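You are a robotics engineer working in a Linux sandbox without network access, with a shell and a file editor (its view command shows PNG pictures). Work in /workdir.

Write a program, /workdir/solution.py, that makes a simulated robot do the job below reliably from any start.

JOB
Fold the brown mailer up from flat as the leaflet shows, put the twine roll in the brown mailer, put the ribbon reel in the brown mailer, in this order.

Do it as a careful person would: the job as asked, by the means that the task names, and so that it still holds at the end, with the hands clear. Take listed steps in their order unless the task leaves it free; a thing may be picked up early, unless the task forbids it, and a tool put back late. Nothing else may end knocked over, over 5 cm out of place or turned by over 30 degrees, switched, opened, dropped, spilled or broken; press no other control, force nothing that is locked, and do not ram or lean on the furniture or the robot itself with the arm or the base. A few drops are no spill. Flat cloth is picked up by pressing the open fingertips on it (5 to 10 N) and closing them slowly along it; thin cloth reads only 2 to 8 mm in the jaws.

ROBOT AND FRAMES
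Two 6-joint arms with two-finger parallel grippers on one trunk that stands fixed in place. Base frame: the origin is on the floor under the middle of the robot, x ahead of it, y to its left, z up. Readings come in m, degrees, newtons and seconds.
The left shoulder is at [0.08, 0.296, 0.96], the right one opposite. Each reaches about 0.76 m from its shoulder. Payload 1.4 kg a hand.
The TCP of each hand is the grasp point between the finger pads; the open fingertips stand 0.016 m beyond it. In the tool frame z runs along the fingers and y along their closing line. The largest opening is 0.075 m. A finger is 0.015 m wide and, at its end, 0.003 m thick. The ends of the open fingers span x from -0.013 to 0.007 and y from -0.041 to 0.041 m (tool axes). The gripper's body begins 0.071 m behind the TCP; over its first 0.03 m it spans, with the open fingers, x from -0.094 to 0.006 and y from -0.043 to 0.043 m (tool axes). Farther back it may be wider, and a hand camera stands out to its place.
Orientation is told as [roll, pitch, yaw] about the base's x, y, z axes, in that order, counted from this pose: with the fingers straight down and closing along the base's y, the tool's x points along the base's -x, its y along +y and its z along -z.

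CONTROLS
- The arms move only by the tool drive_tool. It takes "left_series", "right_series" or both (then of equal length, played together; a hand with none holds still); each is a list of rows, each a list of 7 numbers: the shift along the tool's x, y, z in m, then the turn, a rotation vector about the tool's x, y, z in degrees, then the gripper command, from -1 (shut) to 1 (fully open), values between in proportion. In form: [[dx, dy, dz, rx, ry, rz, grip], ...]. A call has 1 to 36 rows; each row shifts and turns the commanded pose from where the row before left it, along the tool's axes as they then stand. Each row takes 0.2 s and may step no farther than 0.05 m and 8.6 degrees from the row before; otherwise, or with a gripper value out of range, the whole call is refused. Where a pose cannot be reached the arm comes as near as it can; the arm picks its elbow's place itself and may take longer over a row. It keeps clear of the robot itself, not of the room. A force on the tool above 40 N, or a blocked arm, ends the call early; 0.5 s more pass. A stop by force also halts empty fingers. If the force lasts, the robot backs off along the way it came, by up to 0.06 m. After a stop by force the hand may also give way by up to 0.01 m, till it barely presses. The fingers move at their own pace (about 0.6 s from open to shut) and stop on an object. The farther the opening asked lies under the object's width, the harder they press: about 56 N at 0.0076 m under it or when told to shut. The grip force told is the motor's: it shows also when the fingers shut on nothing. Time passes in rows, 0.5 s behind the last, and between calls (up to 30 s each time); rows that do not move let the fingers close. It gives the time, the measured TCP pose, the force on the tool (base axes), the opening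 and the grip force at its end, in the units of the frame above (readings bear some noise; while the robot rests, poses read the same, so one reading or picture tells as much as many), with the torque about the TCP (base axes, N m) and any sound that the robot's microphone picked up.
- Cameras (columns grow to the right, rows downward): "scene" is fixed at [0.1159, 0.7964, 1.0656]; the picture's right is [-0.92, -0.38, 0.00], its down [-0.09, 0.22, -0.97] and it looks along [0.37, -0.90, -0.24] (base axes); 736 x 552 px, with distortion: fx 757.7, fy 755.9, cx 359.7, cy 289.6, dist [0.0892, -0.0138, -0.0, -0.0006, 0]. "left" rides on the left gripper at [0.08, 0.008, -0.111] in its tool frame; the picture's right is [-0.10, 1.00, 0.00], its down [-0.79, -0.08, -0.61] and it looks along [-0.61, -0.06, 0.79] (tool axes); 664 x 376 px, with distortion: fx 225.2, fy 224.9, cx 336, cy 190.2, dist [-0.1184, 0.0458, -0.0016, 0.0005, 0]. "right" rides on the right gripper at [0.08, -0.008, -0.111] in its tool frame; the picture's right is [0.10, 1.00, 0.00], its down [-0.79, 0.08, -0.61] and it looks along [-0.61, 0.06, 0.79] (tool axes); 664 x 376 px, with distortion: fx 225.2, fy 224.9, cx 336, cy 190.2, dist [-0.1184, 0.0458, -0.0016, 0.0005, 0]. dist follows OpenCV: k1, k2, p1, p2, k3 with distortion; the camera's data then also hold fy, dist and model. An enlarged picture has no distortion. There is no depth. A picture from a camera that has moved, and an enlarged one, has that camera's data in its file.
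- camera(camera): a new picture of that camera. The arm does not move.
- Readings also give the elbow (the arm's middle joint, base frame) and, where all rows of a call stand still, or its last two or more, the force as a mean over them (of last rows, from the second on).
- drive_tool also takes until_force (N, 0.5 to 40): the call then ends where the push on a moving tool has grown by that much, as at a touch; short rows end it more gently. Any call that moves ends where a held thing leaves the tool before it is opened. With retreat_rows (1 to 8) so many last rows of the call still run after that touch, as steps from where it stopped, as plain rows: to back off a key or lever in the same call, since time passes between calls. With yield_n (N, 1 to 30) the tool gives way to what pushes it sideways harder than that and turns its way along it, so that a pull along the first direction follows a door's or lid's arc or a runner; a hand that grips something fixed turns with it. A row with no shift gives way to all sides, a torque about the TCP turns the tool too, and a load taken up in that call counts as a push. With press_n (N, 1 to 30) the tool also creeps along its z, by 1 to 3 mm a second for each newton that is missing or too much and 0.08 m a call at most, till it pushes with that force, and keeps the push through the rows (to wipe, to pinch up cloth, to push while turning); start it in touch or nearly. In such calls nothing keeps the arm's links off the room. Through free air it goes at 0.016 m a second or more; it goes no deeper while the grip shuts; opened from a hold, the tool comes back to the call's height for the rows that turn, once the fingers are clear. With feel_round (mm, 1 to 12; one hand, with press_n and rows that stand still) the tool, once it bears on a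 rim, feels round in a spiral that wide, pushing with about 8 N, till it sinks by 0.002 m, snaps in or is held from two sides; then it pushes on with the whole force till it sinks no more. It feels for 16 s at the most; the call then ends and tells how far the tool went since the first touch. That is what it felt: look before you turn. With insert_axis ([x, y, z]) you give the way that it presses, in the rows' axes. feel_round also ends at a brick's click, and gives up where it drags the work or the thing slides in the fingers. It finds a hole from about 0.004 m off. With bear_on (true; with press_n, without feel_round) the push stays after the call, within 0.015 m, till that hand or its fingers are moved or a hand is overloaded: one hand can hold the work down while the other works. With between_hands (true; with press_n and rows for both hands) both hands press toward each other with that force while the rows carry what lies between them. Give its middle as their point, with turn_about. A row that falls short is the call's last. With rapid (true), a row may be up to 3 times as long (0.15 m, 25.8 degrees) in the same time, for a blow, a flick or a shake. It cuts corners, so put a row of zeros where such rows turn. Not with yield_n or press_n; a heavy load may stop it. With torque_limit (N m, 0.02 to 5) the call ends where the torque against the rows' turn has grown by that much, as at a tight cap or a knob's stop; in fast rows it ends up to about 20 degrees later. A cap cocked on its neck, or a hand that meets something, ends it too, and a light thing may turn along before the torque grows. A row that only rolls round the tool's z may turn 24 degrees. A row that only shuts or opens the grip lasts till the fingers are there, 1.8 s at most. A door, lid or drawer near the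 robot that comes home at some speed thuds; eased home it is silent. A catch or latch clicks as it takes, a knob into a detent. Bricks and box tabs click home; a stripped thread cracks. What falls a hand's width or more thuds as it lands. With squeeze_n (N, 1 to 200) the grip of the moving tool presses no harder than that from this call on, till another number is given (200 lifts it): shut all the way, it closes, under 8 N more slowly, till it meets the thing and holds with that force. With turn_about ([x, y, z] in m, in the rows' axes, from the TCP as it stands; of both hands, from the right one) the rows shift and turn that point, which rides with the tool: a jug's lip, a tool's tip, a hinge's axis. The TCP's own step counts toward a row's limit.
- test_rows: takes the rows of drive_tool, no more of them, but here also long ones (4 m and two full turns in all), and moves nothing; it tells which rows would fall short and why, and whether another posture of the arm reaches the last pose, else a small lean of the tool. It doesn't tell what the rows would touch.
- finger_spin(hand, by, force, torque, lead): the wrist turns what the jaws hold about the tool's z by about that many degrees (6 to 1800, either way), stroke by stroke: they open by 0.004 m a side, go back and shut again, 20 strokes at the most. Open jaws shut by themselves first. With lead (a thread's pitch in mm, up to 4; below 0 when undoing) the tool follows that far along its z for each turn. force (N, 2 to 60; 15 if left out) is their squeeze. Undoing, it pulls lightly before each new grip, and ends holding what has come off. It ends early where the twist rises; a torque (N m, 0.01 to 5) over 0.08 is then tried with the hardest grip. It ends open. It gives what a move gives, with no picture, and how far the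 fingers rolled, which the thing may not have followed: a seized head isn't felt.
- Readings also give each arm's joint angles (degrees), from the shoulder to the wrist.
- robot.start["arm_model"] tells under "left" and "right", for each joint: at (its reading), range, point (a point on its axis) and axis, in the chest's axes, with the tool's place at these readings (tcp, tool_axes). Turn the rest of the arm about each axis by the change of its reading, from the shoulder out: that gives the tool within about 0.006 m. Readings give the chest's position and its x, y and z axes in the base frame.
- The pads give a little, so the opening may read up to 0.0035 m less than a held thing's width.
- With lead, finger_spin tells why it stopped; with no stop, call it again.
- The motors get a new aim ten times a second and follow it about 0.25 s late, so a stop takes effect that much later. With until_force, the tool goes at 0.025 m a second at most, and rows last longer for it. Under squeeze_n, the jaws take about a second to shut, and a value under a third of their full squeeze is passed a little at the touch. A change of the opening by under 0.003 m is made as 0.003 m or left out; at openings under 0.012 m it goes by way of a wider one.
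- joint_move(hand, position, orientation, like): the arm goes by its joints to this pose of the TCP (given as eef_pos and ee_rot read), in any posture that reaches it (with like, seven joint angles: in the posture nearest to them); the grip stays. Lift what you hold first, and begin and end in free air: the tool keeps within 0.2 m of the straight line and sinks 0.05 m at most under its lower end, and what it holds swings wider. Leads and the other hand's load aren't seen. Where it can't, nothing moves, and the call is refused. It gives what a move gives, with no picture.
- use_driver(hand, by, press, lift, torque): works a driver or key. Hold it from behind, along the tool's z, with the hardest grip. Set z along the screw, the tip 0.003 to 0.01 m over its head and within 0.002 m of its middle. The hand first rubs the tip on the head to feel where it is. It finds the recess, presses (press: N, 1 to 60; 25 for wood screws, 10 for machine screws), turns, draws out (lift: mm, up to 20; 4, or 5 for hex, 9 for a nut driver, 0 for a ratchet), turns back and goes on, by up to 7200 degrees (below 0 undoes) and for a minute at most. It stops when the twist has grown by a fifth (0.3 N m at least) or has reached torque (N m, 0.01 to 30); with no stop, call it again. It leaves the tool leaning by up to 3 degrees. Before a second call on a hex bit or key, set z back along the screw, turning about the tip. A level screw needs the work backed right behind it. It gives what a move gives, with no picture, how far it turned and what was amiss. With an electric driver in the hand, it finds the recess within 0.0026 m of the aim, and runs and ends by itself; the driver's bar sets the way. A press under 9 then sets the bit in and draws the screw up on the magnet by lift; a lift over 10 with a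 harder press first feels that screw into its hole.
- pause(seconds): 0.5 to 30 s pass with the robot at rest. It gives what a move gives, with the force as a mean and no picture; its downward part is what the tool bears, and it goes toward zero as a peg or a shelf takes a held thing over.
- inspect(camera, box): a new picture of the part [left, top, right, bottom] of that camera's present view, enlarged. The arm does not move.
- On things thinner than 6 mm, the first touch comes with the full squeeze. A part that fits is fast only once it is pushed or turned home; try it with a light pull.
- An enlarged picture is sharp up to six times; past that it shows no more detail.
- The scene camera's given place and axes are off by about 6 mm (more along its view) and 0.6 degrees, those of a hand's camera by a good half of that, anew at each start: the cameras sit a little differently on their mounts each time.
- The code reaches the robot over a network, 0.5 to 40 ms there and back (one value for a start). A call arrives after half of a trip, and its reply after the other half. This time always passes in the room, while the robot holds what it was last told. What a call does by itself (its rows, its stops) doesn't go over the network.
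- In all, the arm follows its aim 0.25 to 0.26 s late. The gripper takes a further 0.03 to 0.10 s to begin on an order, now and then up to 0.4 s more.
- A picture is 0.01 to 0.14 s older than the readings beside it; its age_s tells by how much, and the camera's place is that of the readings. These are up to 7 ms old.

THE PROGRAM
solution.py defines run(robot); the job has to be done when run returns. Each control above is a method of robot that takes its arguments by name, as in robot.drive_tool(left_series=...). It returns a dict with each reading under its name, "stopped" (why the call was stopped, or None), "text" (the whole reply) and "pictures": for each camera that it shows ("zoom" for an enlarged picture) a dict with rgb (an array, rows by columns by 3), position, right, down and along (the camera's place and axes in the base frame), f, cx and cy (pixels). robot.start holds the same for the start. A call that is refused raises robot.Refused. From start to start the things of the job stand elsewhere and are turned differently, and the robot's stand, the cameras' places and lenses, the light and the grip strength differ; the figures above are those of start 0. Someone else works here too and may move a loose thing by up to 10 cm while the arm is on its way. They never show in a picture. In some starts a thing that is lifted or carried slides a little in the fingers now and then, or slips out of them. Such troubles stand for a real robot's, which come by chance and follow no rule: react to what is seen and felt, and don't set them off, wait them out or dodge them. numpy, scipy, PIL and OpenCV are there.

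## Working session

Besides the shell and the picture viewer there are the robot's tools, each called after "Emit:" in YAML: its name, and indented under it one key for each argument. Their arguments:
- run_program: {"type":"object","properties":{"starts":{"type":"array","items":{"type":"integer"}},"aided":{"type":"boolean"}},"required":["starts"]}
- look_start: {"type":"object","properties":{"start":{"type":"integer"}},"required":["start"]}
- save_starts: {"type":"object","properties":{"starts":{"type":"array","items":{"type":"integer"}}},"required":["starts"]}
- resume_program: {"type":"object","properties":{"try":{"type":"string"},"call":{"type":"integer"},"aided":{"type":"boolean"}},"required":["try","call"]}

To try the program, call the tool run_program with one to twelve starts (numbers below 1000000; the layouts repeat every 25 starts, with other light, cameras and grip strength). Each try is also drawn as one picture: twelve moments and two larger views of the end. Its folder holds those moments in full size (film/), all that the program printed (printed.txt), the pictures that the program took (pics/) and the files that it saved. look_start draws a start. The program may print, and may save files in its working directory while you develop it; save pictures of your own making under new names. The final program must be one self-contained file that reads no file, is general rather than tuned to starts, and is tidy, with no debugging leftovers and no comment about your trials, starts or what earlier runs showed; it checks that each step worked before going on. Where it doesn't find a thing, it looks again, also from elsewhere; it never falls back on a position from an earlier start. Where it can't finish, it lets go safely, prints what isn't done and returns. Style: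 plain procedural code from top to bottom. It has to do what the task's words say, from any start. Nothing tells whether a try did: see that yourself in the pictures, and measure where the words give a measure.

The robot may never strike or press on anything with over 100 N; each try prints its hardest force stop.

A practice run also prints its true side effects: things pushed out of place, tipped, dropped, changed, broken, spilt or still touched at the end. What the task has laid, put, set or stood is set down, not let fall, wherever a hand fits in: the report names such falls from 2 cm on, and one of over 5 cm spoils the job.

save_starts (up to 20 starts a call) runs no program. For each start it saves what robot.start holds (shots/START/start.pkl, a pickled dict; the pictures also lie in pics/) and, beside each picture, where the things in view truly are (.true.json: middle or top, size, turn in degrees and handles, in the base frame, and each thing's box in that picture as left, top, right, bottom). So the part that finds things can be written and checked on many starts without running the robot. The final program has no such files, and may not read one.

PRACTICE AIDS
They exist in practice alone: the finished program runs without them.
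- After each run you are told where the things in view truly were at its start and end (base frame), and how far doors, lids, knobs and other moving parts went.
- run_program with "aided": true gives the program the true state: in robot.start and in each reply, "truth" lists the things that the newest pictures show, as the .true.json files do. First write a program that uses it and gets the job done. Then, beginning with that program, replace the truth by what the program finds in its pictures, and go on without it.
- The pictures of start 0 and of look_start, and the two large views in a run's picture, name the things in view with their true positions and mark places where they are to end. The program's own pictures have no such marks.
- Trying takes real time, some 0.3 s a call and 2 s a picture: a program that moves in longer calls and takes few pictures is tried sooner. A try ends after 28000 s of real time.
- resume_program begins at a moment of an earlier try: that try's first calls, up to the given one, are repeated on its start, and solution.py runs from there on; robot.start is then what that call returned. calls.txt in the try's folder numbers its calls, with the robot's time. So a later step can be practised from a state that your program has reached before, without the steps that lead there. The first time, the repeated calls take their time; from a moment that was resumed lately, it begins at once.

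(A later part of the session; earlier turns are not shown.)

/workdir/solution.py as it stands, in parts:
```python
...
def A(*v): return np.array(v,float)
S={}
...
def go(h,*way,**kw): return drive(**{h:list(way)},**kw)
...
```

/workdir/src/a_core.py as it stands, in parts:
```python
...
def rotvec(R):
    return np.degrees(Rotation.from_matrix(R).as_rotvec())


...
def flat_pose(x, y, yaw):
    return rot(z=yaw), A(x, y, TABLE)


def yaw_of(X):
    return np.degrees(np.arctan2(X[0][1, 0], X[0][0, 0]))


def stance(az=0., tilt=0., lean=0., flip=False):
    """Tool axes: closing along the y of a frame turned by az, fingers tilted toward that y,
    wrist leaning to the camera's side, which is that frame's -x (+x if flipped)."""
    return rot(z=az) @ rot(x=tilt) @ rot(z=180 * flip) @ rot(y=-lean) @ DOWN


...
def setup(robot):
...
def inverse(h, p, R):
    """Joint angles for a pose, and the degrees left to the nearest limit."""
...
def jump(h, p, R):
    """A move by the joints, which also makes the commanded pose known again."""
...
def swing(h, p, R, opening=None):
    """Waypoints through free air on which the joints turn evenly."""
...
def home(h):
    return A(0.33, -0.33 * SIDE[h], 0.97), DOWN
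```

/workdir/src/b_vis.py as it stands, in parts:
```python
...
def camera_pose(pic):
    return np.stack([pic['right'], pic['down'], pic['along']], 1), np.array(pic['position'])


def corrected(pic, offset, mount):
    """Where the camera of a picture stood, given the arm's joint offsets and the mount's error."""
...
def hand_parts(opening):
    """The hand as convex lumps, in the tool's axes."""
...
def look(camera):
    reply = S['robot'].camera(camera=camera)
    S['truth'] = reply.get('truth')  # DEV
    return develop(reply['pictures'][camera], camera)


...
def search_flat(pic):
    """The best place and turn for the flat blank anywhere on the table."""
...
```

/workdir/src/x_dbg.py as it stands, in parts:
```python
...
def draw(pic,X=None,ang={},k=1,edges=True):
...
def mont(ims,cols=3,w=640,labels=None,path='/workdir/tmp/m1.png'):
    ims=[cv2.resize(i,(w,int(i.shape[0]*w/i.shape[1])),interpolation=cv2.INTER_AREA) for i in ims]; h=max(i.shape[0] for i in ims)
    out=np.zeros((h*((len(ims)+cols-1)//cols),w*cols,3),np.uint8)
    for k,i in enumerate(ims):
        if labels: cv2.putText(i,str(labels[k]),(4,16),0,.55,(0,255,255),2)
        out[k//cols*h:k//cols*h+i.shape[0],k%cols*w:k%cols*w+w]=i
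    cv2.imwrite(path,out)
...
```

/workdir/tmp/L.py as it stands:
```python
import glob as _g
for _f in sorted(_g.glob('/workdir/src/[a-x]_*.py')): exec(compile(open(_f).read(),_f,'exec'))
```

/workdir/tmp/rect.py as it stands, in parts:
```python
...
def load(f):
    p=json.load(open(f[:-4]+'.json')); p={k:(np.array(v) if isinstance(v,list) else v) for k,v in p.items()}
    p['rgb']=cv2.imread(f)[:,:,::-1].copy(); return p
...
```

View /workdir/tmp/m1.png

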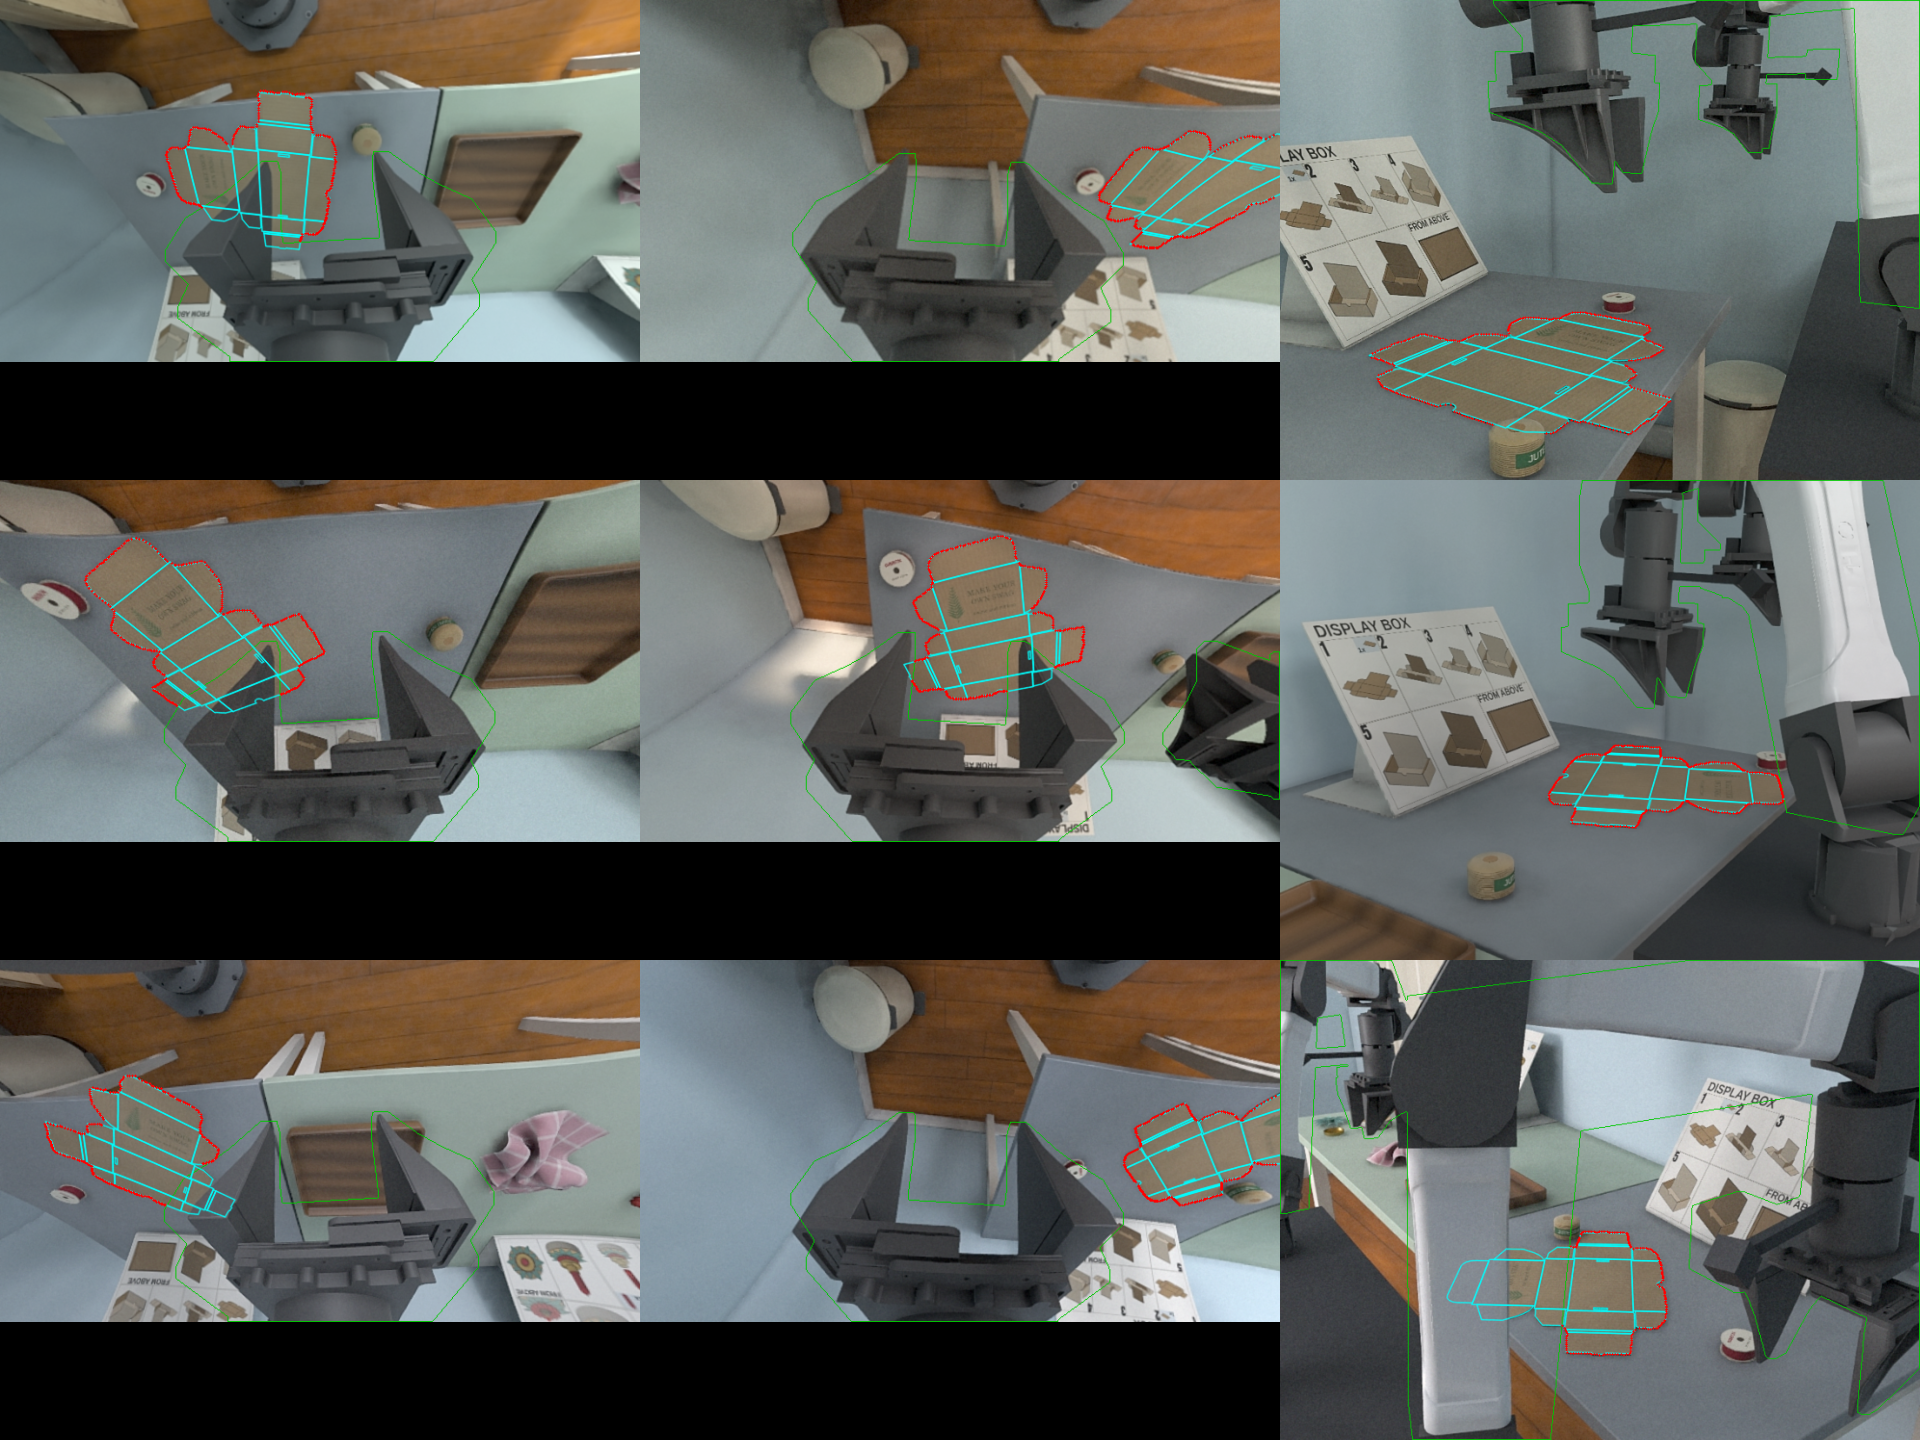

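```bash
cd /workdir; cat > src/c_cal.py <<'E'


# ---------------------------------------------------------------- calibration on the flat blank

VIEWS = ((0, 0, 0), (0, -22, 10), (0, 20, 25), (0, 45, 0), (45, 25, 0), (90, 0, -10), (90, -20, 15),
         (90, 15, 25), (45, -10, 20), (-35, 10, 10))
FREE = (20, 20, 20, 5, 5, 5)


def retire(h):
    p, R = S['cmd'][h]
    if p[2] < 0.9:
        go(h, (A(p[0], p[1], min(p[2] + 0.1, 0.92)), R, None), step=0.045)
    if not go(h, *swing(h, *home(h)), step=0.045):
        jump(h, *home(h))


def view_pose(h, target, R, distance=0.26):
    """A pose with these axes from which the hand's camera sees the target, fingers well above the table."""
    sight = R @ A(-0.35, 0, 0.94)
    p = target - distance * sight - R @ A(0.08, 0, -0.111)
    lowest = min((part @ R.T + p)[:, 2].min() for part in hand_parts(0))
    return p + sight / sight[2] * max(0, TABLE + 0.085 - lowest), R


def sight_flat(pic, guess=None):
    for X in (guess, None):
        if X is None:
            X = search_flat(pic)[1]
        F = fit([pic], X, {}, {}, FREE)
        if F['hits'] > 90 and F['share'] > 0.8:
            return F
    return None


def find_flat():
    """The flat blank's pose to within a few centimetres."""
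    for h in (None, 'right', 'left'):
        if h:
            jump(h, *view_pose(h, A(0.48, 0, TABLE), DOWN, 0.33))
        found = [sight_flat(look(c)) for c in ([h] if h else ['scene'])]
        if h:
            retire(h)
        if found[0]:
            return flat_pose(*found[0]['X'][1][:2], yaw_of(found[0]['X']))
    return None


def solve_errors(views, X):
    """Joint offsets, camera mounts and the blank's pose that best explain all views of it."""
    weights = [np.linalg.inv(np.linalg.cholesky(F['cov'] + play(pic, F))) for pic, F in views]

    def unpack(x):
        return (dict(left=x[0:6], right=x[6:12]), dict(left=x[12:18], right=x[18:24], scene=x[24:30]),
                flat_pose(X[1][0] + x[30] / 1000, X[1][1] + x[31] / 1000, yaw_of(X) + x[32]))

    def misfit(x):
        offset, mount, (R, t) = unpack(x)
        out = []
        for (pic, F), weight in zip(views, weights):
            Rc, tc = corrected(pic, offset.get(pic['camera']), mount[pic['camera']])
            Rp, tp = camera_pose(pic)
            Q = Rp @ Rc.T
            out.append(weight @ np.r_[tp + Q @ (t - tc) - F['X'][1], np.radians(rotvec(Q @ R @ F['X'][0].T))])
        prior = np.r_[[0.7, 0.7, 1.5, 2.5, 2.5, 2.5] * 2, [3.5, 3.5, 5, 0.4, 0.4, 0.4] * 2, 6, 6, 10, 0.7, 0.7, 0.7,
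                      50, 50, 10]
        return np.r_[np.concatenate(out), x / prior]

    solution = least_squares(misfit, np.zeros(33), loss='soft_l1', f_scale=2.5)
    S['offset'], S['mount'], S['X'] = unpack(solution.x)
    return np.sqrt(np.mean(solution.fun[:-33].reshape(-1, 6) ** 2, 1))


def play(pic, F):
    """How much a camera's place wavers from view to view, as a doubt about what it sees."""
    d = F['X'][1] - pic['position']
    lever = np.eye(6)
    lever[:3, 3:] = np.cross(np.eye(3), d).T
    return lever @ np.diag(np.r_[[0.0008] * 3, np.radians([0.12] * 3)] ** 2) @ lever.T


def calibrate():
    X = find_flat()
    if X is None:
        return False
    first = look('scene')
    views = [(first, sight_flat(first))]
    target = X[1] + X[0] @ A(0, 0.05, 0)
    target = np.clip(target, [0.42, -0.08, 0], [0.5, 0.08, 1])
    for h in HANDS:
        s, guess = SIDE[h], None
        for az, tilt, lean in VIEWS:
            p, R = view_pose(h, target, stance(s * az, s * tilt, lean))
            if inverse(h, p, R)[1] > 4 and go(h, *swing(h, p, R, 0), step=0.045, still=1):
                pic = look(h)
                views.append((pic, sight_flat(pic, guess)))
                guess = views[-1][1] and views[-1][1]['X']
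        retire(h)
    last = look('scene')
    views.append((last, sight_flat(last, views[0][1] and views[0][1]['X'])))
    S['views'] = views  # DEV
    if views[0][1] and views[-1][1] and np.linalg.norm(views[0][1]['X'][1] - views[-1][1]['X'][1]) > 0.004:
        return False
    views = [view for view in views if view[1]]
    misfit = solve_errors(views, X)
    print('misfit', misfit, len(views))  # DEV
    return all(sum(pic['camera'] == h and m < 3 for (pic, F), m in zip(views, misfit)) >= 5 for h in HANDS)
E
cat > tmp/e_cal.py <<'E'

def run(robot):
    setup(robot)
    for h in HANDS: jump(h,*home(h))
    ok=calibrate()
    print(ok,S['X'][1]*1000,yaw_of(S['X']),S['offset'],S['mount'],S['last']['time_s'])
    pickle.dump({k:S[k] for k in ('views','offset','mount','X','white','arm')},open('cal.pkl','wb'))
E
cat > mk.sh <<'E'
#!/bin/bash
cat /workdir/src/[a-x]_*.py "$1" > /workdir/solution.py
E
chmod +x mk.sh; ./mk.sh tmp/e_cal.py
```

```text
(no output)
```

Emit:
run_program:
  starts: [9,24,2]

```text
start 9: the program ran to its end; ended at 62 s after 39 calls; force stops 0; side effects: none; picture: runs/027_start9/film.png
truly, at the start (base frame, m): brown mailer middle [0.409, 0.026, 0.741], turned -8.0 degrees; twine roll middle [0.496, 0.342, 0.759], turned -33.0 degrees; brown mailer inside top [0.409, 0.03, 0.743], turned -8.0 degrees; ribbon reel middle [0.649, -0.199, 0.75], turned -120.0 degrees; brown mailer left back ear middle [0.313, 0.117, 0.741], turned to 0.0 degrees (shut 90.0, open 0.0); brown mailer left lid wing middle [0.335, 0.193, 0.741], turned to 0.0 degrees (shut 90.0, open 0.0); brown mailer left outer wall middle [0.295, 0.042, 0.741], turned to -0.0 degrees (shut 90.0, open 0.0); brown mailer left wall top middle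 [0.265, 0.047, 0.741], turned to -0.0 degrees (shut 90.0, open 0.0); brown mailer left inner wall middle [0.237, 0.051, 0.741], turned to -0.0 degrees (shut 90.0, open 0.0); brown mailer back wall middle [0.42, 0.104, 0.741], turned to -0.0 degrees (shut 90.0, open 0.0); brown mailer lid middle [0.43, 0.179, 0.741], turned to -0.0 degrees (shut 90.0, open 0.0); brown mailer left front ear middle [0.292, -0.034, 0.741], turned to -0.0 degrees (shut 90.0, open 0.0); brown mailer tuck flap middle [0.441, 0.251, 0.741], turned to -0.0 degrees (shut 90.0, open 0.0); brown mailer front wall middle [0.398, -0.051, 0.741], turned to 0.0 degrees (shut 90.0, open 0.0); brown mailer right lid wing middle [0.526, 0.167, 0.741], turned to 0.0 degrees (shut 90.0, open 0.0); brown mailer right back ear middle [0.526, 0.087, 0.741], turned to 0.0 degrees (shut 90.0, open 0.0)
truly, at the end (base frame, m): brown mailer middle [0.409, 0.026, 0.741], turned -8.0 degrees; twine roll middle [0.496, 0.342, 0.759], turned -33.0 degrees; brown mailer inside top [0.409, 0.03, 0.743], turned -8.0 degrees; ribbon reel middle [0.649, -0.199, 0.75], turned -120.0 degrees; brown mailer tuck flap middle [0.441, 0.251, 0.741], turned to -0.0 degrees (shut 90.0, open 0.0); brown mailer left lid wing middle [0.335, 0.193, 0.741], turned to 0.0 degrees (shut 90.0, open 0.0); brown mailer lid middle [0.43, 0.179, 0.741], turned to -0.0 degrees (shut 90.0, open 0.0); brown mailer left back ear middle [0.313, 0.117, 0.741], turned to 0.0 degrees (shut 90.0, open 0.0); brown mailer back wall middle [0.42, 0.104, 0.741], turned to -0.0 degrees (shut 90.0, open 0.0); brown mailer right lid wing middle [0.526, 0.167, 0.741], turned to 0.0 degrees (shut 90.0, open 0.0); brown mailer front wall middle [0.398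, -0.051, 0.741], turned to 0.0 degrees (shut 90.0, open 0.0); brown mailer left outer wall middle [0.295, 0.042, 0.741], turned to -0.0 degrees (shut 90.0, open 0.0); wooden tray middle [0.465, 0.595, 0.754], turned -90.0 degrees; brown mailer left wall top middle [0.265, 0.047, 0.741], turned to -0.0 degrees (shut 90.0, open 0.0); brown mailer left front ear middle [0.292, -0.034, 0.741], turned to -0.0 degrees (shut 90.0, open 0.0); brown mailer left inner wall middle [0.237, 0.051, 0.741], turned to -0.0 degrees (shut 90.0, open 0.0)
truly, parts that move: brown mailer left back ear turns from 90 (shut) to 0 (open) degrees: 0 at the start, 0 to 0 on the way, 0 at the end; brown mailer left lid wing turns from 90 (shut) to 0 (open) degrees: 0 at the start, 0 to 0 on the way, 0 at the end; brown mailer left outer wall turns from 90 (shut) to 0 (open) degrees: -0 at the start, -0 to -0 on the way, -0 at the end; brown mailer left wall top turns from 90 (shut) to 0 (open) degrees: -0 at the start, -0 to -0 on the way, -0 at the end; brown mailer left inner wall turns from 90 (shut) to 0 (open) degrees: -0 at the start, -0 to -0 on the way, -0 at the end; brown mailer back wall turns from 90 (shut) to 0 (open) degrees: -0 at the start, -0 to -0 on the way, -0 at the end; brown mailer lid turns from 90 (shut) to 0 (open) degrees: -0 at the start, -0 to -0 on the way, -0 at the end; brown mailer left front ear turns from 90 (shut) to 0 (open) degrees: -0 at the start, -0 to -0 on the way, -0 at the end
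misfit [ 0.35  0.75  1.36  0.78  0.99  1.74  0.76  0.42  0.55  0.87  1.9   1.57  1.63 10.11  2.23  1.    0.34] 17
True [408.32  27.47 740.  ] -8.949520433761245 {'left': array([ 0.64, -0.13,  0.47, -1.12,  1.33, -3.4 ]), 'right': array([-1.57,  2.46, -3.7 ,  7.11,  1.43,  4.2 ])} {'left': array([-4.69, -4.9 ,  1.08, -0.23,  0.26,  0.49]), 'right': array([-1.07, -5.37, -0.8 ,  0.07,  0.68,  0.74]), 'scene': array([-15.77,  -1.71,   2.22,  -0.52,   0.75,  -0.03])} 61.8

start 24: the program ran to its end; ended at 59 s after 37 calls; force stops 0; side effects: none; picture: runs/027_start24/film.png
truly, at the start (base frame, m): brown mailer middle [0.401, 0.101, 0.741], turned -169.0 degrees; twine roll middle [0.308, 0.347, 0.759], turned 122.0 degrees; brown mailer inside top [0.401, 0.097, 0.743], turned -169.0 degrees; ribbon reel middle [0.501, -0.224, 0.75], turned -114.0 degrees; brown mailer front wall middle [0.386, 0.177, 0.741], turned to 0.0 degrees (shut 90.0, open 0.0); brown mailer right front ear middle [0.281, 0.156, 0.741], turned to -0.0 degrees (shut 90.0, open 0.0); brown mailer right outer wall middle [0.288, 0.08, 0.741], turned to -0.0 degrees (shut 90.0, open 0.0); brown mailer right lid wing middle [0.335, -0.069, 0.741], turned to 0.0 degrees (shut 90.0, open 0.0); brown mailer right back ear middle [0.31, 0.006, 0.741], turned to 0.0 degrees (shut 90.0, open 0.0); brown mailer right wall top middle [0.258, 0.074, 0.741], turned to -0.0 degrees (shut 90.0, open 0.0); brown mailer left front ear middle [0.492, 0.196, 0.741], turned to -0.0 degrees (shut 90.0, open 0.0); brown mailer right inner wall middle [0.23, 0.069, 0.741], turned to -0.0 degrees (shut 90.0, open 0.0); brown mailer left outer wall middle [0.514, 0.122, 0.741], turned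 to -0.0 degrees (shut 90.0, open 0.0); brown mailer back wall middle [0.415, 0.024, 0.741], turned to -0.0 degrees (shut 90.0, open 0.0); brown mailer lid middle [0.43, -0.051, 0.741], turned to -0.0 degrees (shut 90.0, open 0.0); brown mailer left wall top middle [0.543, 0.128, 0.741], turned to -0.0 degrees (shut 90.0, open 0.0)
truly, at the end (base frame, m): brown mailer middle [0.401, 0.101, 0.741], turned -169.0 degrees; twine roll middle [0.308, 0.347, 0.759], turned 122.0 degrees; brown mailer inside top [0.401, 0.097, 0.743], turned -169.0 degrees; ribbon reel middle [0.501, -0.224, 0.75], turned -114.0 degrees; brown mailer front wall middle [0.386, 0.177, 0.741], turned to 0.0 degrees (shut 90.0, open 0.0); brown mailer right front ear middle [0.281, 0.156, 0.741], turned to -0.0 degrees (shut 90.0, open 0.0); brown mailer left front ear middle [0.492, 0.196, 0.741], turned to -0.0 degrees (shut 90.0, open 0.0); brown mailer tuck flap middle [0.443, -0.122, 0.741], turned to -0.0 degrees (shut 90.0, open 0.0); brown mailer right outer wall middle [0.288, 0.08, 0.741], turned to -0.0 degrees (shut 90.0, open 0.0); brown mailer right lid wing middle [0.335, -0.069, 0.741], turned to 0.0 degrees (shut 90.0, open 0.0); brown mailer right wall top middle [0.258, 0.074, 0.741], turned to -0.0 degrees (shut 90.0, open 0.0); wooden tray middle [0.415, 0.595, 0.754], turned -90.0 degrees; brown mailer left outer wall middle [0.514, 0.122, 0.741], turned to -0.0 degrees (shut 90.0, open 0.0); brown mailer right inner wall middle [0.23, 0.069, 0.741], turned to -0.0 degrees (shut 90.0, open 0.0); brown mailer lid middle [0.43, -0.051, 0.741], turned to -0.0 degrees (shut 90.0, open 0.0); brown mailer left wall top middle [0.543, 0.128, 0.741], turned to -0.0 degrees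 (shut 90.0, open 0.0)
truly, parts that move: brown mailer front wall turns from 90 (shut) to 0 (open) degrees: 0 at the start, 0 to 0 on the way, 0 at the end; brown mailer right front ear turns from 90 (shut) to 0 (open) degrees: -0 at the start, -0 to -0 on the way, -0 at the end; brown mailer right outer wall turns from 90 (shut) to 0 (open) degrees: -0 at the start, -0 to -0 on the way, -0 at the end; brown mailer right lid wing turns from 90 (shut) to 0 (open) degrees: 0 at the start, 0 to 0 on the way, 0 at the end; brown mailer right back ear turns from 90 (shut) to 0 (open) degrees: 0 at the start, 0 to 0 on the way, 0 at the end; brown mailer right wall top turns from 90 (shut) to 0 (open) degrees: -0 at the start, -0 to -0 on the way, -0 at the end; brown mailer left front ear turns from 90 (shut) to 0 (open) degrees: -0 at the start, -0 to -0 on the way, -0 at the end; brown mailer right inner wall turns from 90 (shut) to 0 (open) degrees: -0 at the start, -0 to -0 on the way, -0 at the end
misfit [0.33 0.93 0.59 0.75 1.23 0.84 0.67 0.51 0.71 0.63 0.99 0.68 0.46 0.52 0.47 0.31] 16
True [400.96  95.8  740.  ] -170.1722351931634 {'left': array([ 0.51, -0.31,  1.12, -1.4 ,  0.38,  4.72]), 'right': array([-2.38, -0.18,  0.71,  1.88, -2.56,  1.78])} {'left': array([ 2.54,  2.67,  2.93, -0.08,  0.23, -0.03]), 'right': array([-0.63,  2.55,  2.19,  0.11,  0.06,  0.12]), 'scene': array([-7.87,  2.49,  9.43, -0.07,  0.88,  0.15])} 59.1

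start 2: the program ran to its end; ended at 47 s after 29 calls; force stops 0; side effects: none; picture: runs/027_start2/film.png
truly, at the start (base frame, m): brown mailer middle [0.472, -0.096, 0.741], turned -18.0 degrees; twine roll middle [0.355, 0.209, 0.759], turned -156.0 degrees; brown mailer inside top [0.473, -0.092, 0.743], turned -18.0 degrees; ribbon reel middle [0.337, -0.369, 0.75], turned -27.0 degrees; brown mailer left back ear middle [0.394, 0.01, 0.741], turned to 0.0 degrees (shut 90.0, open 0.0); brown mailer left lid wing middle [0.429, 0.081, 0.741], turned to 0.0 degrees (shut 90.0, open 0.0); brown mailer left inner wall middle [0.307, -0.042, 0.741], turned to -0.0 degrees (shut 90.0, open 0.0); brown mailer left wall top middle [0.334, -0.051, 0.741], turned to -0.0 degrees (shut 90.0, open 0.0); brown mailer left outer wall middle [0.363, -0.06, 0.741], turned to -0.0 degrees (shut 90.0, open 0.0); brown mailer left front ear middle [0.346, -0.136, 0.741], turned to -0.0 degrees (shut 90.0, open 0.0); brown mailer back wall middle [0.496, -0.022, 0.741], turned to -0.0 degrees (shut 90.0, open 0.0); brown mailer lid middle [0.52, 0.051, 0.741], turned to -0.0 degrees (shut 90.0, open 0.0); brown mailer tuck flap middle [0.543, 0.12, 0.741], turned to -0.0 degrees (shut 90.0, open 0.0); brown mailer front wall middle [0.448, -0.17, 0.741], turned to 0.0 degrees (shut 90.0, open 0.0); brown mailer right lid wing middle [0.612, 0.022, 0.741], turned to 0.0 degrees (shut 90.0, open 0.0); brown mailer right back ear middle [0.598, -0.056, 0.741], turned to 0.0 degrees (shut 90.0, open 0.0)
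truly, at the end (base frame, m): brown mailer middle [0.472, -0.096, 0.741], turned -18.0 degrees; twine roll middle [0.355, 0.209, 0.759], turned -156.0 degrees; brown mailer inside top [0.473, -0.092, 0.743], turned -18.0 degrees; ribbon reel middle [0.337, -0.369, 0.75], turned -27.0 degrees; wooden tray middle [0.415, 0.445, 0.754], turned -90.0 degrees; brown mailer left front ear middle [0.346, -0.136, 0.741], turned to -0.0 degrees (shut 90.0, open 0.0); brown mailer front wall middle [0.448, -0.17, 0.741], turned to 0.0 degrees (shut 90.0, open 0.0); brown mailer right front ear middle [0.55, -0.202, 0.741], turned to -0.0 degrees (shut 90.0, open 0.0); brown mailer left lid wing middle [0.429, 0.081, 0.741], turned to 0.0 degrees (shut 90.0, open 0.0); brown mailer left outer wall middle [0.363, -0.06, 0.741], turned to -0.0 degrees (shut 90.0, open 0.0); brown mailer left wall top middle [0.334, -0.051, 0.741], turned to -0.0 degrees (shut 90.0, open 0.0); brown mailer left inner wall middle [0.307, -0.042, 0.741], turned to -0.0 degrees (shut 90.0, open 0.0); brown mailer tuck flap middle [0.543, 0.12, 0.741], turned to -0.0 degrees (shut 90.0, open 0.0); brown mailer right outer wall middle [0.581, -0.132, 0.741], turned to -0.0 degrees (shut 90.0, open 0.0); brown mailer left back ear middle [0.394, 0.01, 0.741], turned to 0.0 degrees (shut 90.0, open 0.0); brown mailer right wall top middle [0.61, -0.141, 0.741], turned to -0.0 degrees (shut 90.0, open 0.0)
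truly, parts that move: brown mailer left back ear turns from 90 (shut) to 0 (open) degrees: 0 at the start, 0 to 0 on the way, 0 at the end; brown mailer left lid wing turns from 90 (shut) to 0 (open) degrees: 0 at the start, 0 to 0 on the way, 0 at the end; brown mailer left inner wall turns from 90 (shut) to 0 (open) degrees: -0 at the start, -0 to -0 on the way, -0 at the end; brown mailer left wall top turns from 90 (shut) to 0 (open) degrees: -0 at the start, -0 to -0 on the way, -0 at the end; brown mailer left outer wall turns from 90 (shut) to 0 (open) degrees: -0 at the start, -0 to -0 on the way, -0 at the end; brown mailer left front ear turns from 90 (shut) to 0 (open) degrees: -0 at the start, -0 to -0 on the way, -0 at the end; brown mailer back wall turns from 90 (shut) to 0 (open) degrees: -0 at the start, -0 to -0 on the way, -0 at the end; brown mailer lid turns from 90 (shut) to 0 (open) degrees: -0 at the start, -0 to -0 on the way, -0 at the end
misfit [0.25 0.91 0.43 0.47 0.33 0.75 0.73 0.62 0.65 0.38 0.72 0.25] 12
True [ 474.33 -102.06  740.  ] -19.17254393250502 {'left': array([ 0.47, -0.27,  0.63, -2.66, -0.91, -1.44]), 'right': array([-1.58,  0.17, -0.42,  1.44, -0.91,  0.75])} {'left': array([ 1.04,  1.47,  1.11, -0.18, -0.12, -0.08]), 'right': array([ 1.16, -1.41,  1.07, -0.26, -0.1 , -0.1 ]), 'scene': array([-4.99,  5.51, -0.31, -0.12,  0.56,  0.39])} 46.7
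```

```bash
cd /workdir; cat > tmp/u2.py <<'E'
exec(open('tmp/L.py').read())
import sys
D=pickle.load(open(sys.argv[1]+'/cal.pkl','rb')); S.update(D); ims=[]
for pic,F in D['views']:
    if F is None: print(pic['camera'],None); ims.append(draw(pic)); continue
    Rc,tc=corrected(pic,S['offset'].get(pic['camera']),S['mount'][pic['camera']]); Rp,tp=camera_pose(pic); Q=Rp@Rc.T; R,t=S['X']
    print(pic['camera'],pic['arms'].get(pic['camera'],[0])[0],F['hits'],round(F['share'],2),(tp+Q@(t-tc)-F['X'][1])*1000,rotvec(Q@R@F['X'][0].T),np.sqrt(np.diag(F['cov']))[:3]*1000,np.degrees(np.sqrt(np.diag(F['cov']))[3:]),pic.get('age_s'))
    ims.append(draw(pic,F['X']))
mont(ims,4,490)
E
python3 tmp/u2.py runs/027_start9
```

```text
scene 0 301 0.89 [-0.75  0.45  0.16] [-0.    0.09 -0.23] [1.97 2.54 1.3 ] [0.18 0.16 0.27] 0.067
left [29.7 43.7 67.9 67.7 89.7 29.7] 193 0.98 [ 0.54  0.42 -0.4 ] [ 0.18 -0.21  0.28] [0.48 0.43 0.45] [0.21 0.26 0.13] 0.069
left [ 45.   56.1  50.3  81.6 112.4  44.2] 188 1.01 [-0.4   1.   -2.04] [ 0.2  -0.69  0.26] [0.52 0.36 0.71] [0.22 0.27 0.15] 0.082
left [ 26.5   7.4 132.9   8.9  85.1  32.3] 238 0.99 [-0.15 -0.25  1.1 ] [ 0.18 -0.03 -0.12] [0.56 0.34 0.27] [0.13 0.15 0.16] 0.092
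left [  1.7  36.8 100.8  40.2  45.    2.7] 175 1.02 [ 0.54 -1.06  1.07] [-0.17  0.23 -0.17] [0.59 0.17 0.33] [0.14 0.21 0.15] 0.068
left [ 40.8  53.6  52.8  79.8  97.1 -48.3] 207 0.96 [-0.3   0.49 -2.66] [-0.07 -0.6   0.41] [0.45 0.3  0.48] [0.35 0.26 0.1 ] 0.091
left [ 35.3  11.2 124.3  20.1  89.  -56.9] 179 0.83 [-1.39 -0.29  0.71] [-0.02  0.15 -0.26] [0.36 0.39 0.49] [0.23 0.19 0.12] 0.077
left [ 16.8  47.   67.7  71.7  62.  -71.4] 189 0.8 [ 0.61 -0.11 -0.18] [ 0.07 -0.12 -0.03] [0.37 0.54 0.43] [0.17 0.19 0.16] 0.085
left [ 37.6  17.  114.1  28.1  96.4 -10.4] 192 0.94 [-0.28  1.04  0.1 ] [ 0.04  0.09 -0.07] [0.24 0.31 0.32] [0.16 0.19 0.12] 0.093
left [ 32.   22.  103.8  40.8  95.3  66.9] 231 1.01 [-0.78 -0.43  0.34] [ 0.24 -0.27 -0.1 ] [0.34 0.33 0.44] [0.17 0.21 0.12] 0.099
right [ 46.   23.5 111.4  14.1  95.2  49.1] 211 1.0 [-0.49 -3.82  0.34] [-0.08 -0.06  0.18] [0.59 0.25 0.43] [0.16 0.17 0.17] 0.072
right [21.9 38.6 98.9 21.5 49.1 29.7] 190 1.01 [0.31 0.01 2.88] [-0.13  0.08  0.52] [0.51 0.53 1.19] [0.3  0.26 0.15] 0.07
right [ 51.7  31.4  95.9  29.5  95.5 -41.9] 223 1.0 [ 2.02  1.2  -0.32] [ 0.73 -0.37  0.01] [0.43 0.22 0.34] [0.24 0.17 0.13] 0.085
right [ 32.5  64.3  35.2  76.7  61.4 -53.8] 277 0.99 [-10.75  -4.92 -10.89] [-1.94  2.69 -0.18] [0.31 0.22 0.26] [0.2  0.12 0.12] 0.097
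right [ 52.6  38.8  80.3  42.  101.8   3.7] 223 1.0 [4.44 1.82 0.58] [ 0.38 -0.47 -0.07] [0.34 0.26 0.37] [0.18 0.18 0.14] 0.072
right [47.5 43.  70.4 55.2 98.8 82.3] 176 0.99 [0.47 2.09 1.53] [-0.19  0.36  0.03] [0.39 0.64 0.63] [0.26 0.38 0.22] 0.069
scene 0 301 0.89 [-0.49  0.11 -0.  ] [-0.02  0.09 -0.22] [1.91 2.5  1.28] [0.18 0.16 0.27] 0.067
```

View /workdir/tmp/m1.png

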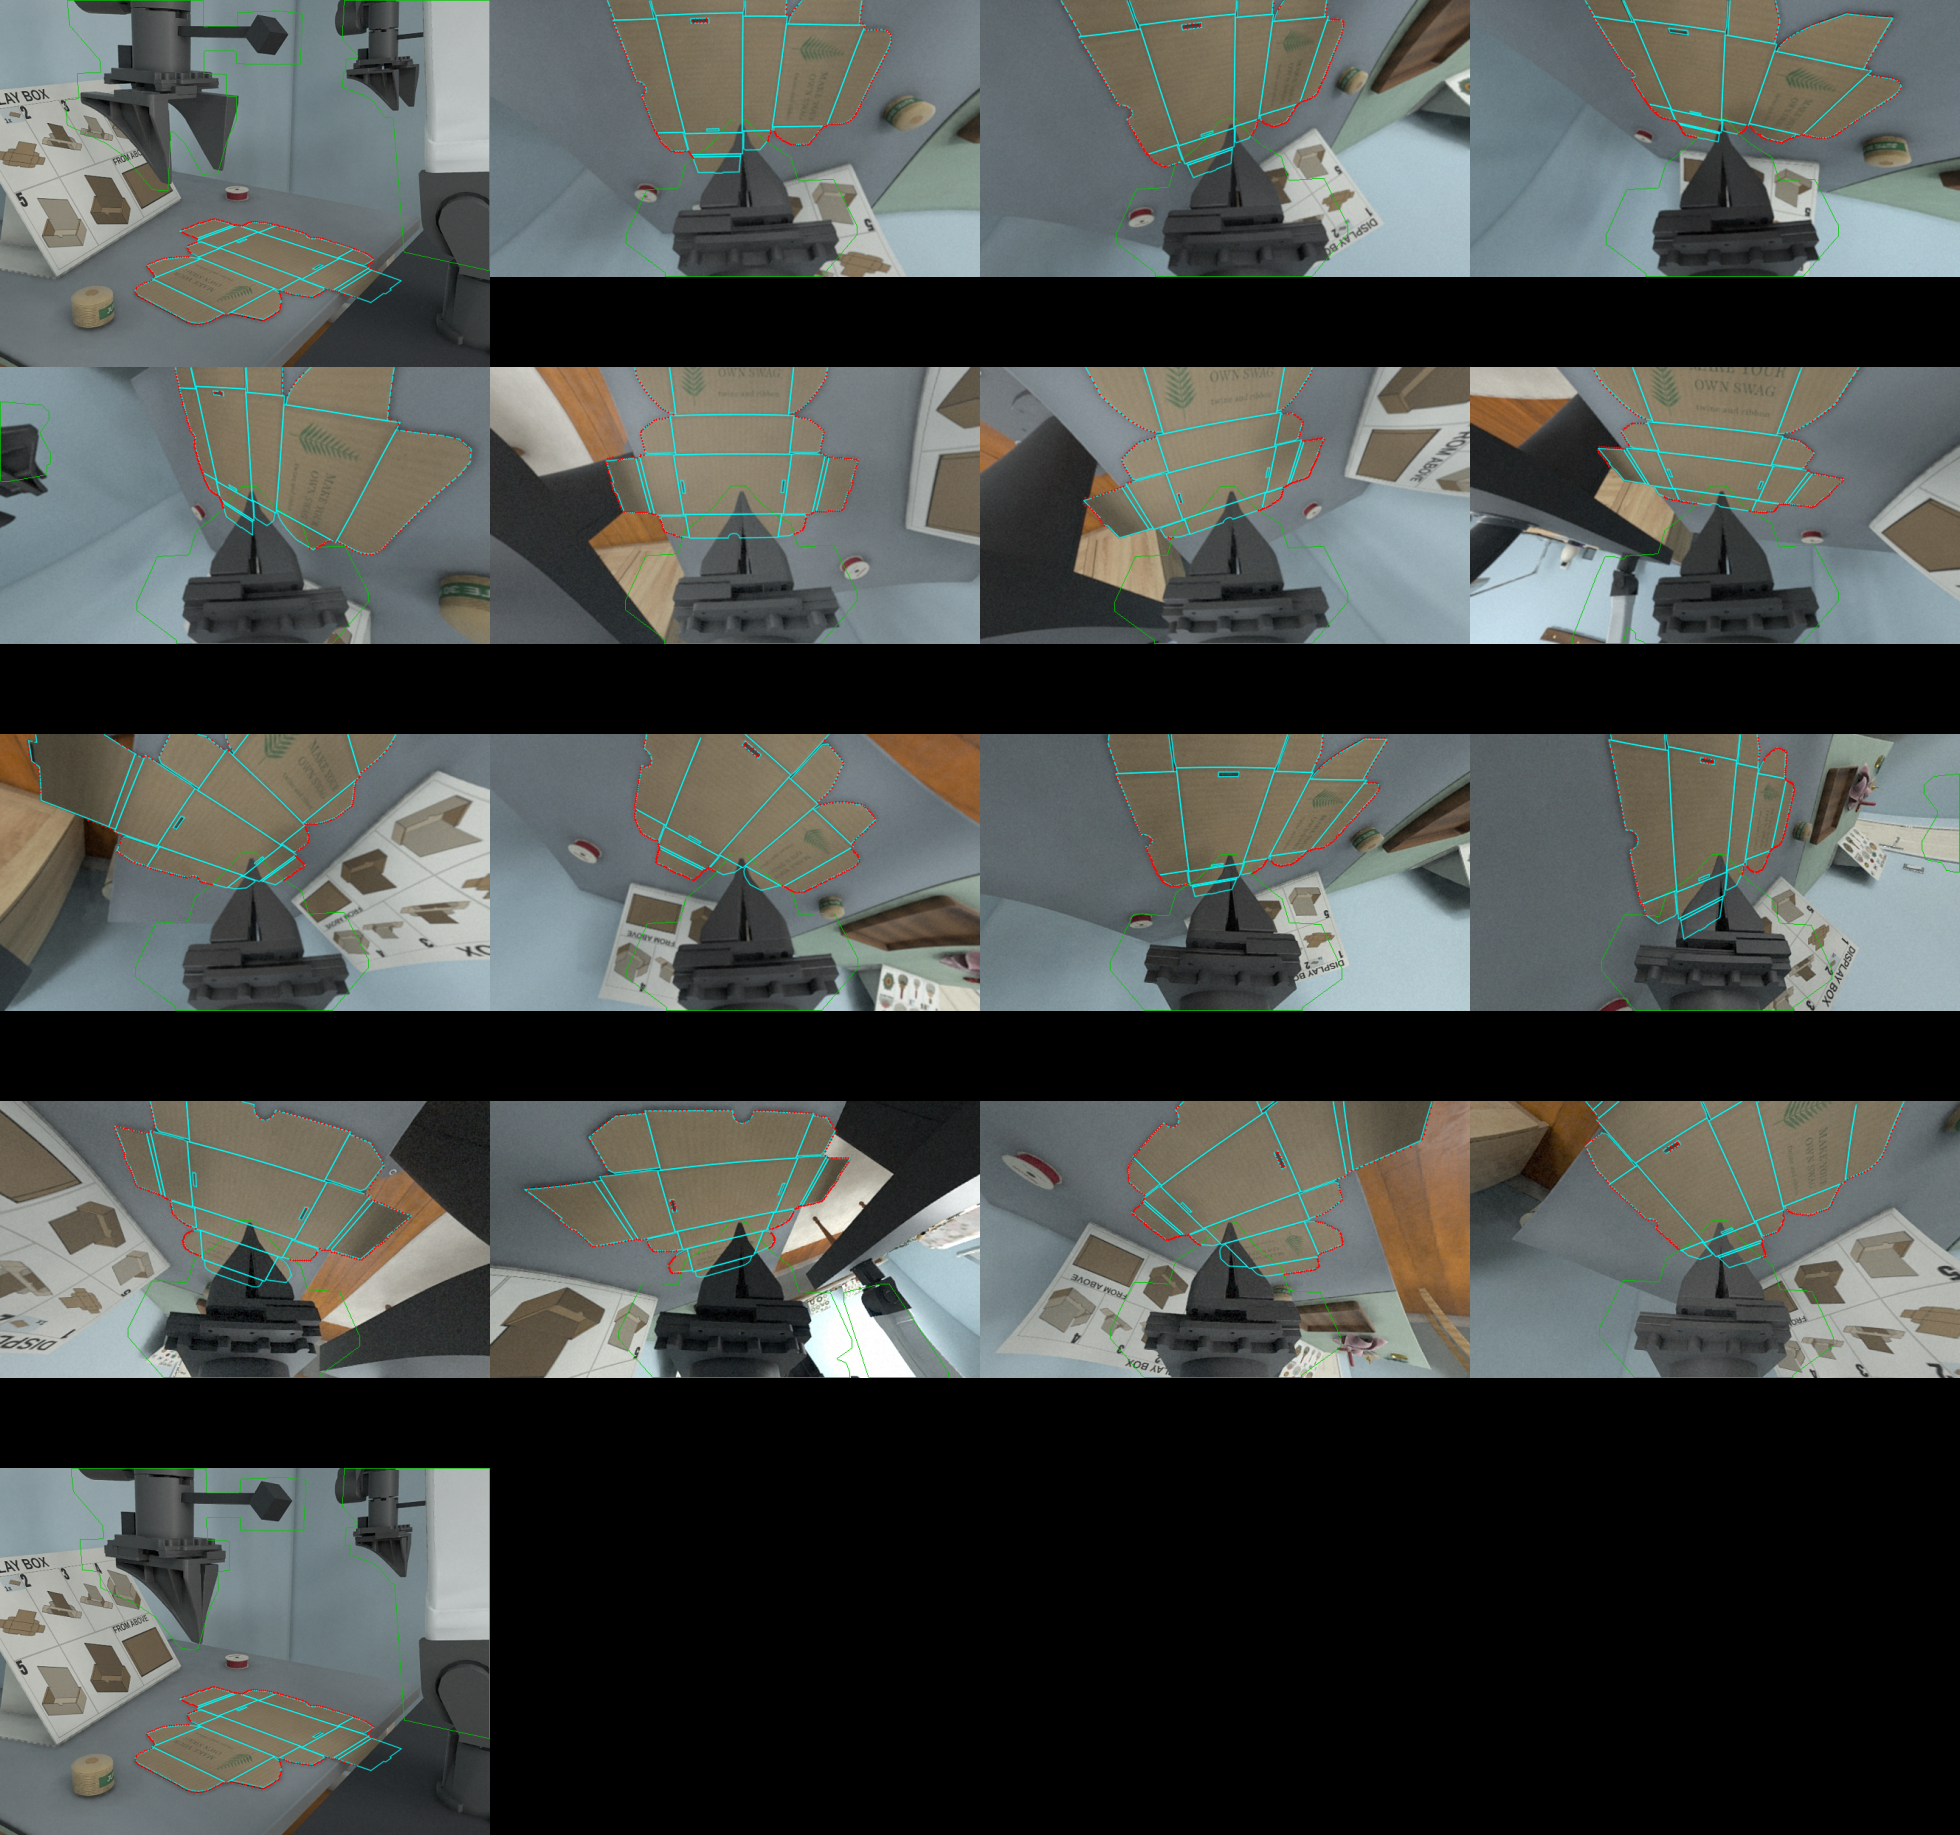

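```bash
cd /workdir; cat > tmp/e_cal2.py <<'E'

def run(robot):
    setup(robot); rng=np.random.default_rng(1)
    for h in HANDS: jump(h,*home(h))
    X=find_flat(); views=[]
    target=np.clip(X[1]+X[0]@A(0,.05,0),[.42,-.08,0],[.5,.08,1])
    for h in HANDS:
        s=SIDE[h]; n=0; guess=None
        while n<36:
            R=stance(s*rng.uniform(-40,110),s*rng.uniform(-30,55),rng.uniform(-15,35))
            p,R=view_pose(h,target+A(rng.uniform(-.1,.05),rng.uniform(-.13,.13),0),R,rng.uniform(.18,.33))
            if inverse(h,p,R)[1]<4 or p[0]<.3: continue
            if not go(h,*swing(h,p,R,0),step=.045,still=1): jump(h,*home(h)); continue
            n+=1; pic=look(h); F=sight_flat(pic,guess); guess=F and F['X']
            small={k:pic[k] for k in ('camera','told','arms','position','right','down','along')}; small['cmd']=S['cmd'][h]
            views.append((small,F))
        retire(h)
    pickle.dump(dict(views=views,X=X,arm=S['arm']),open('cal.pkl','wb'))
E
./mk.sh tmp/e_cal2.py
```

```text
(no output)
```

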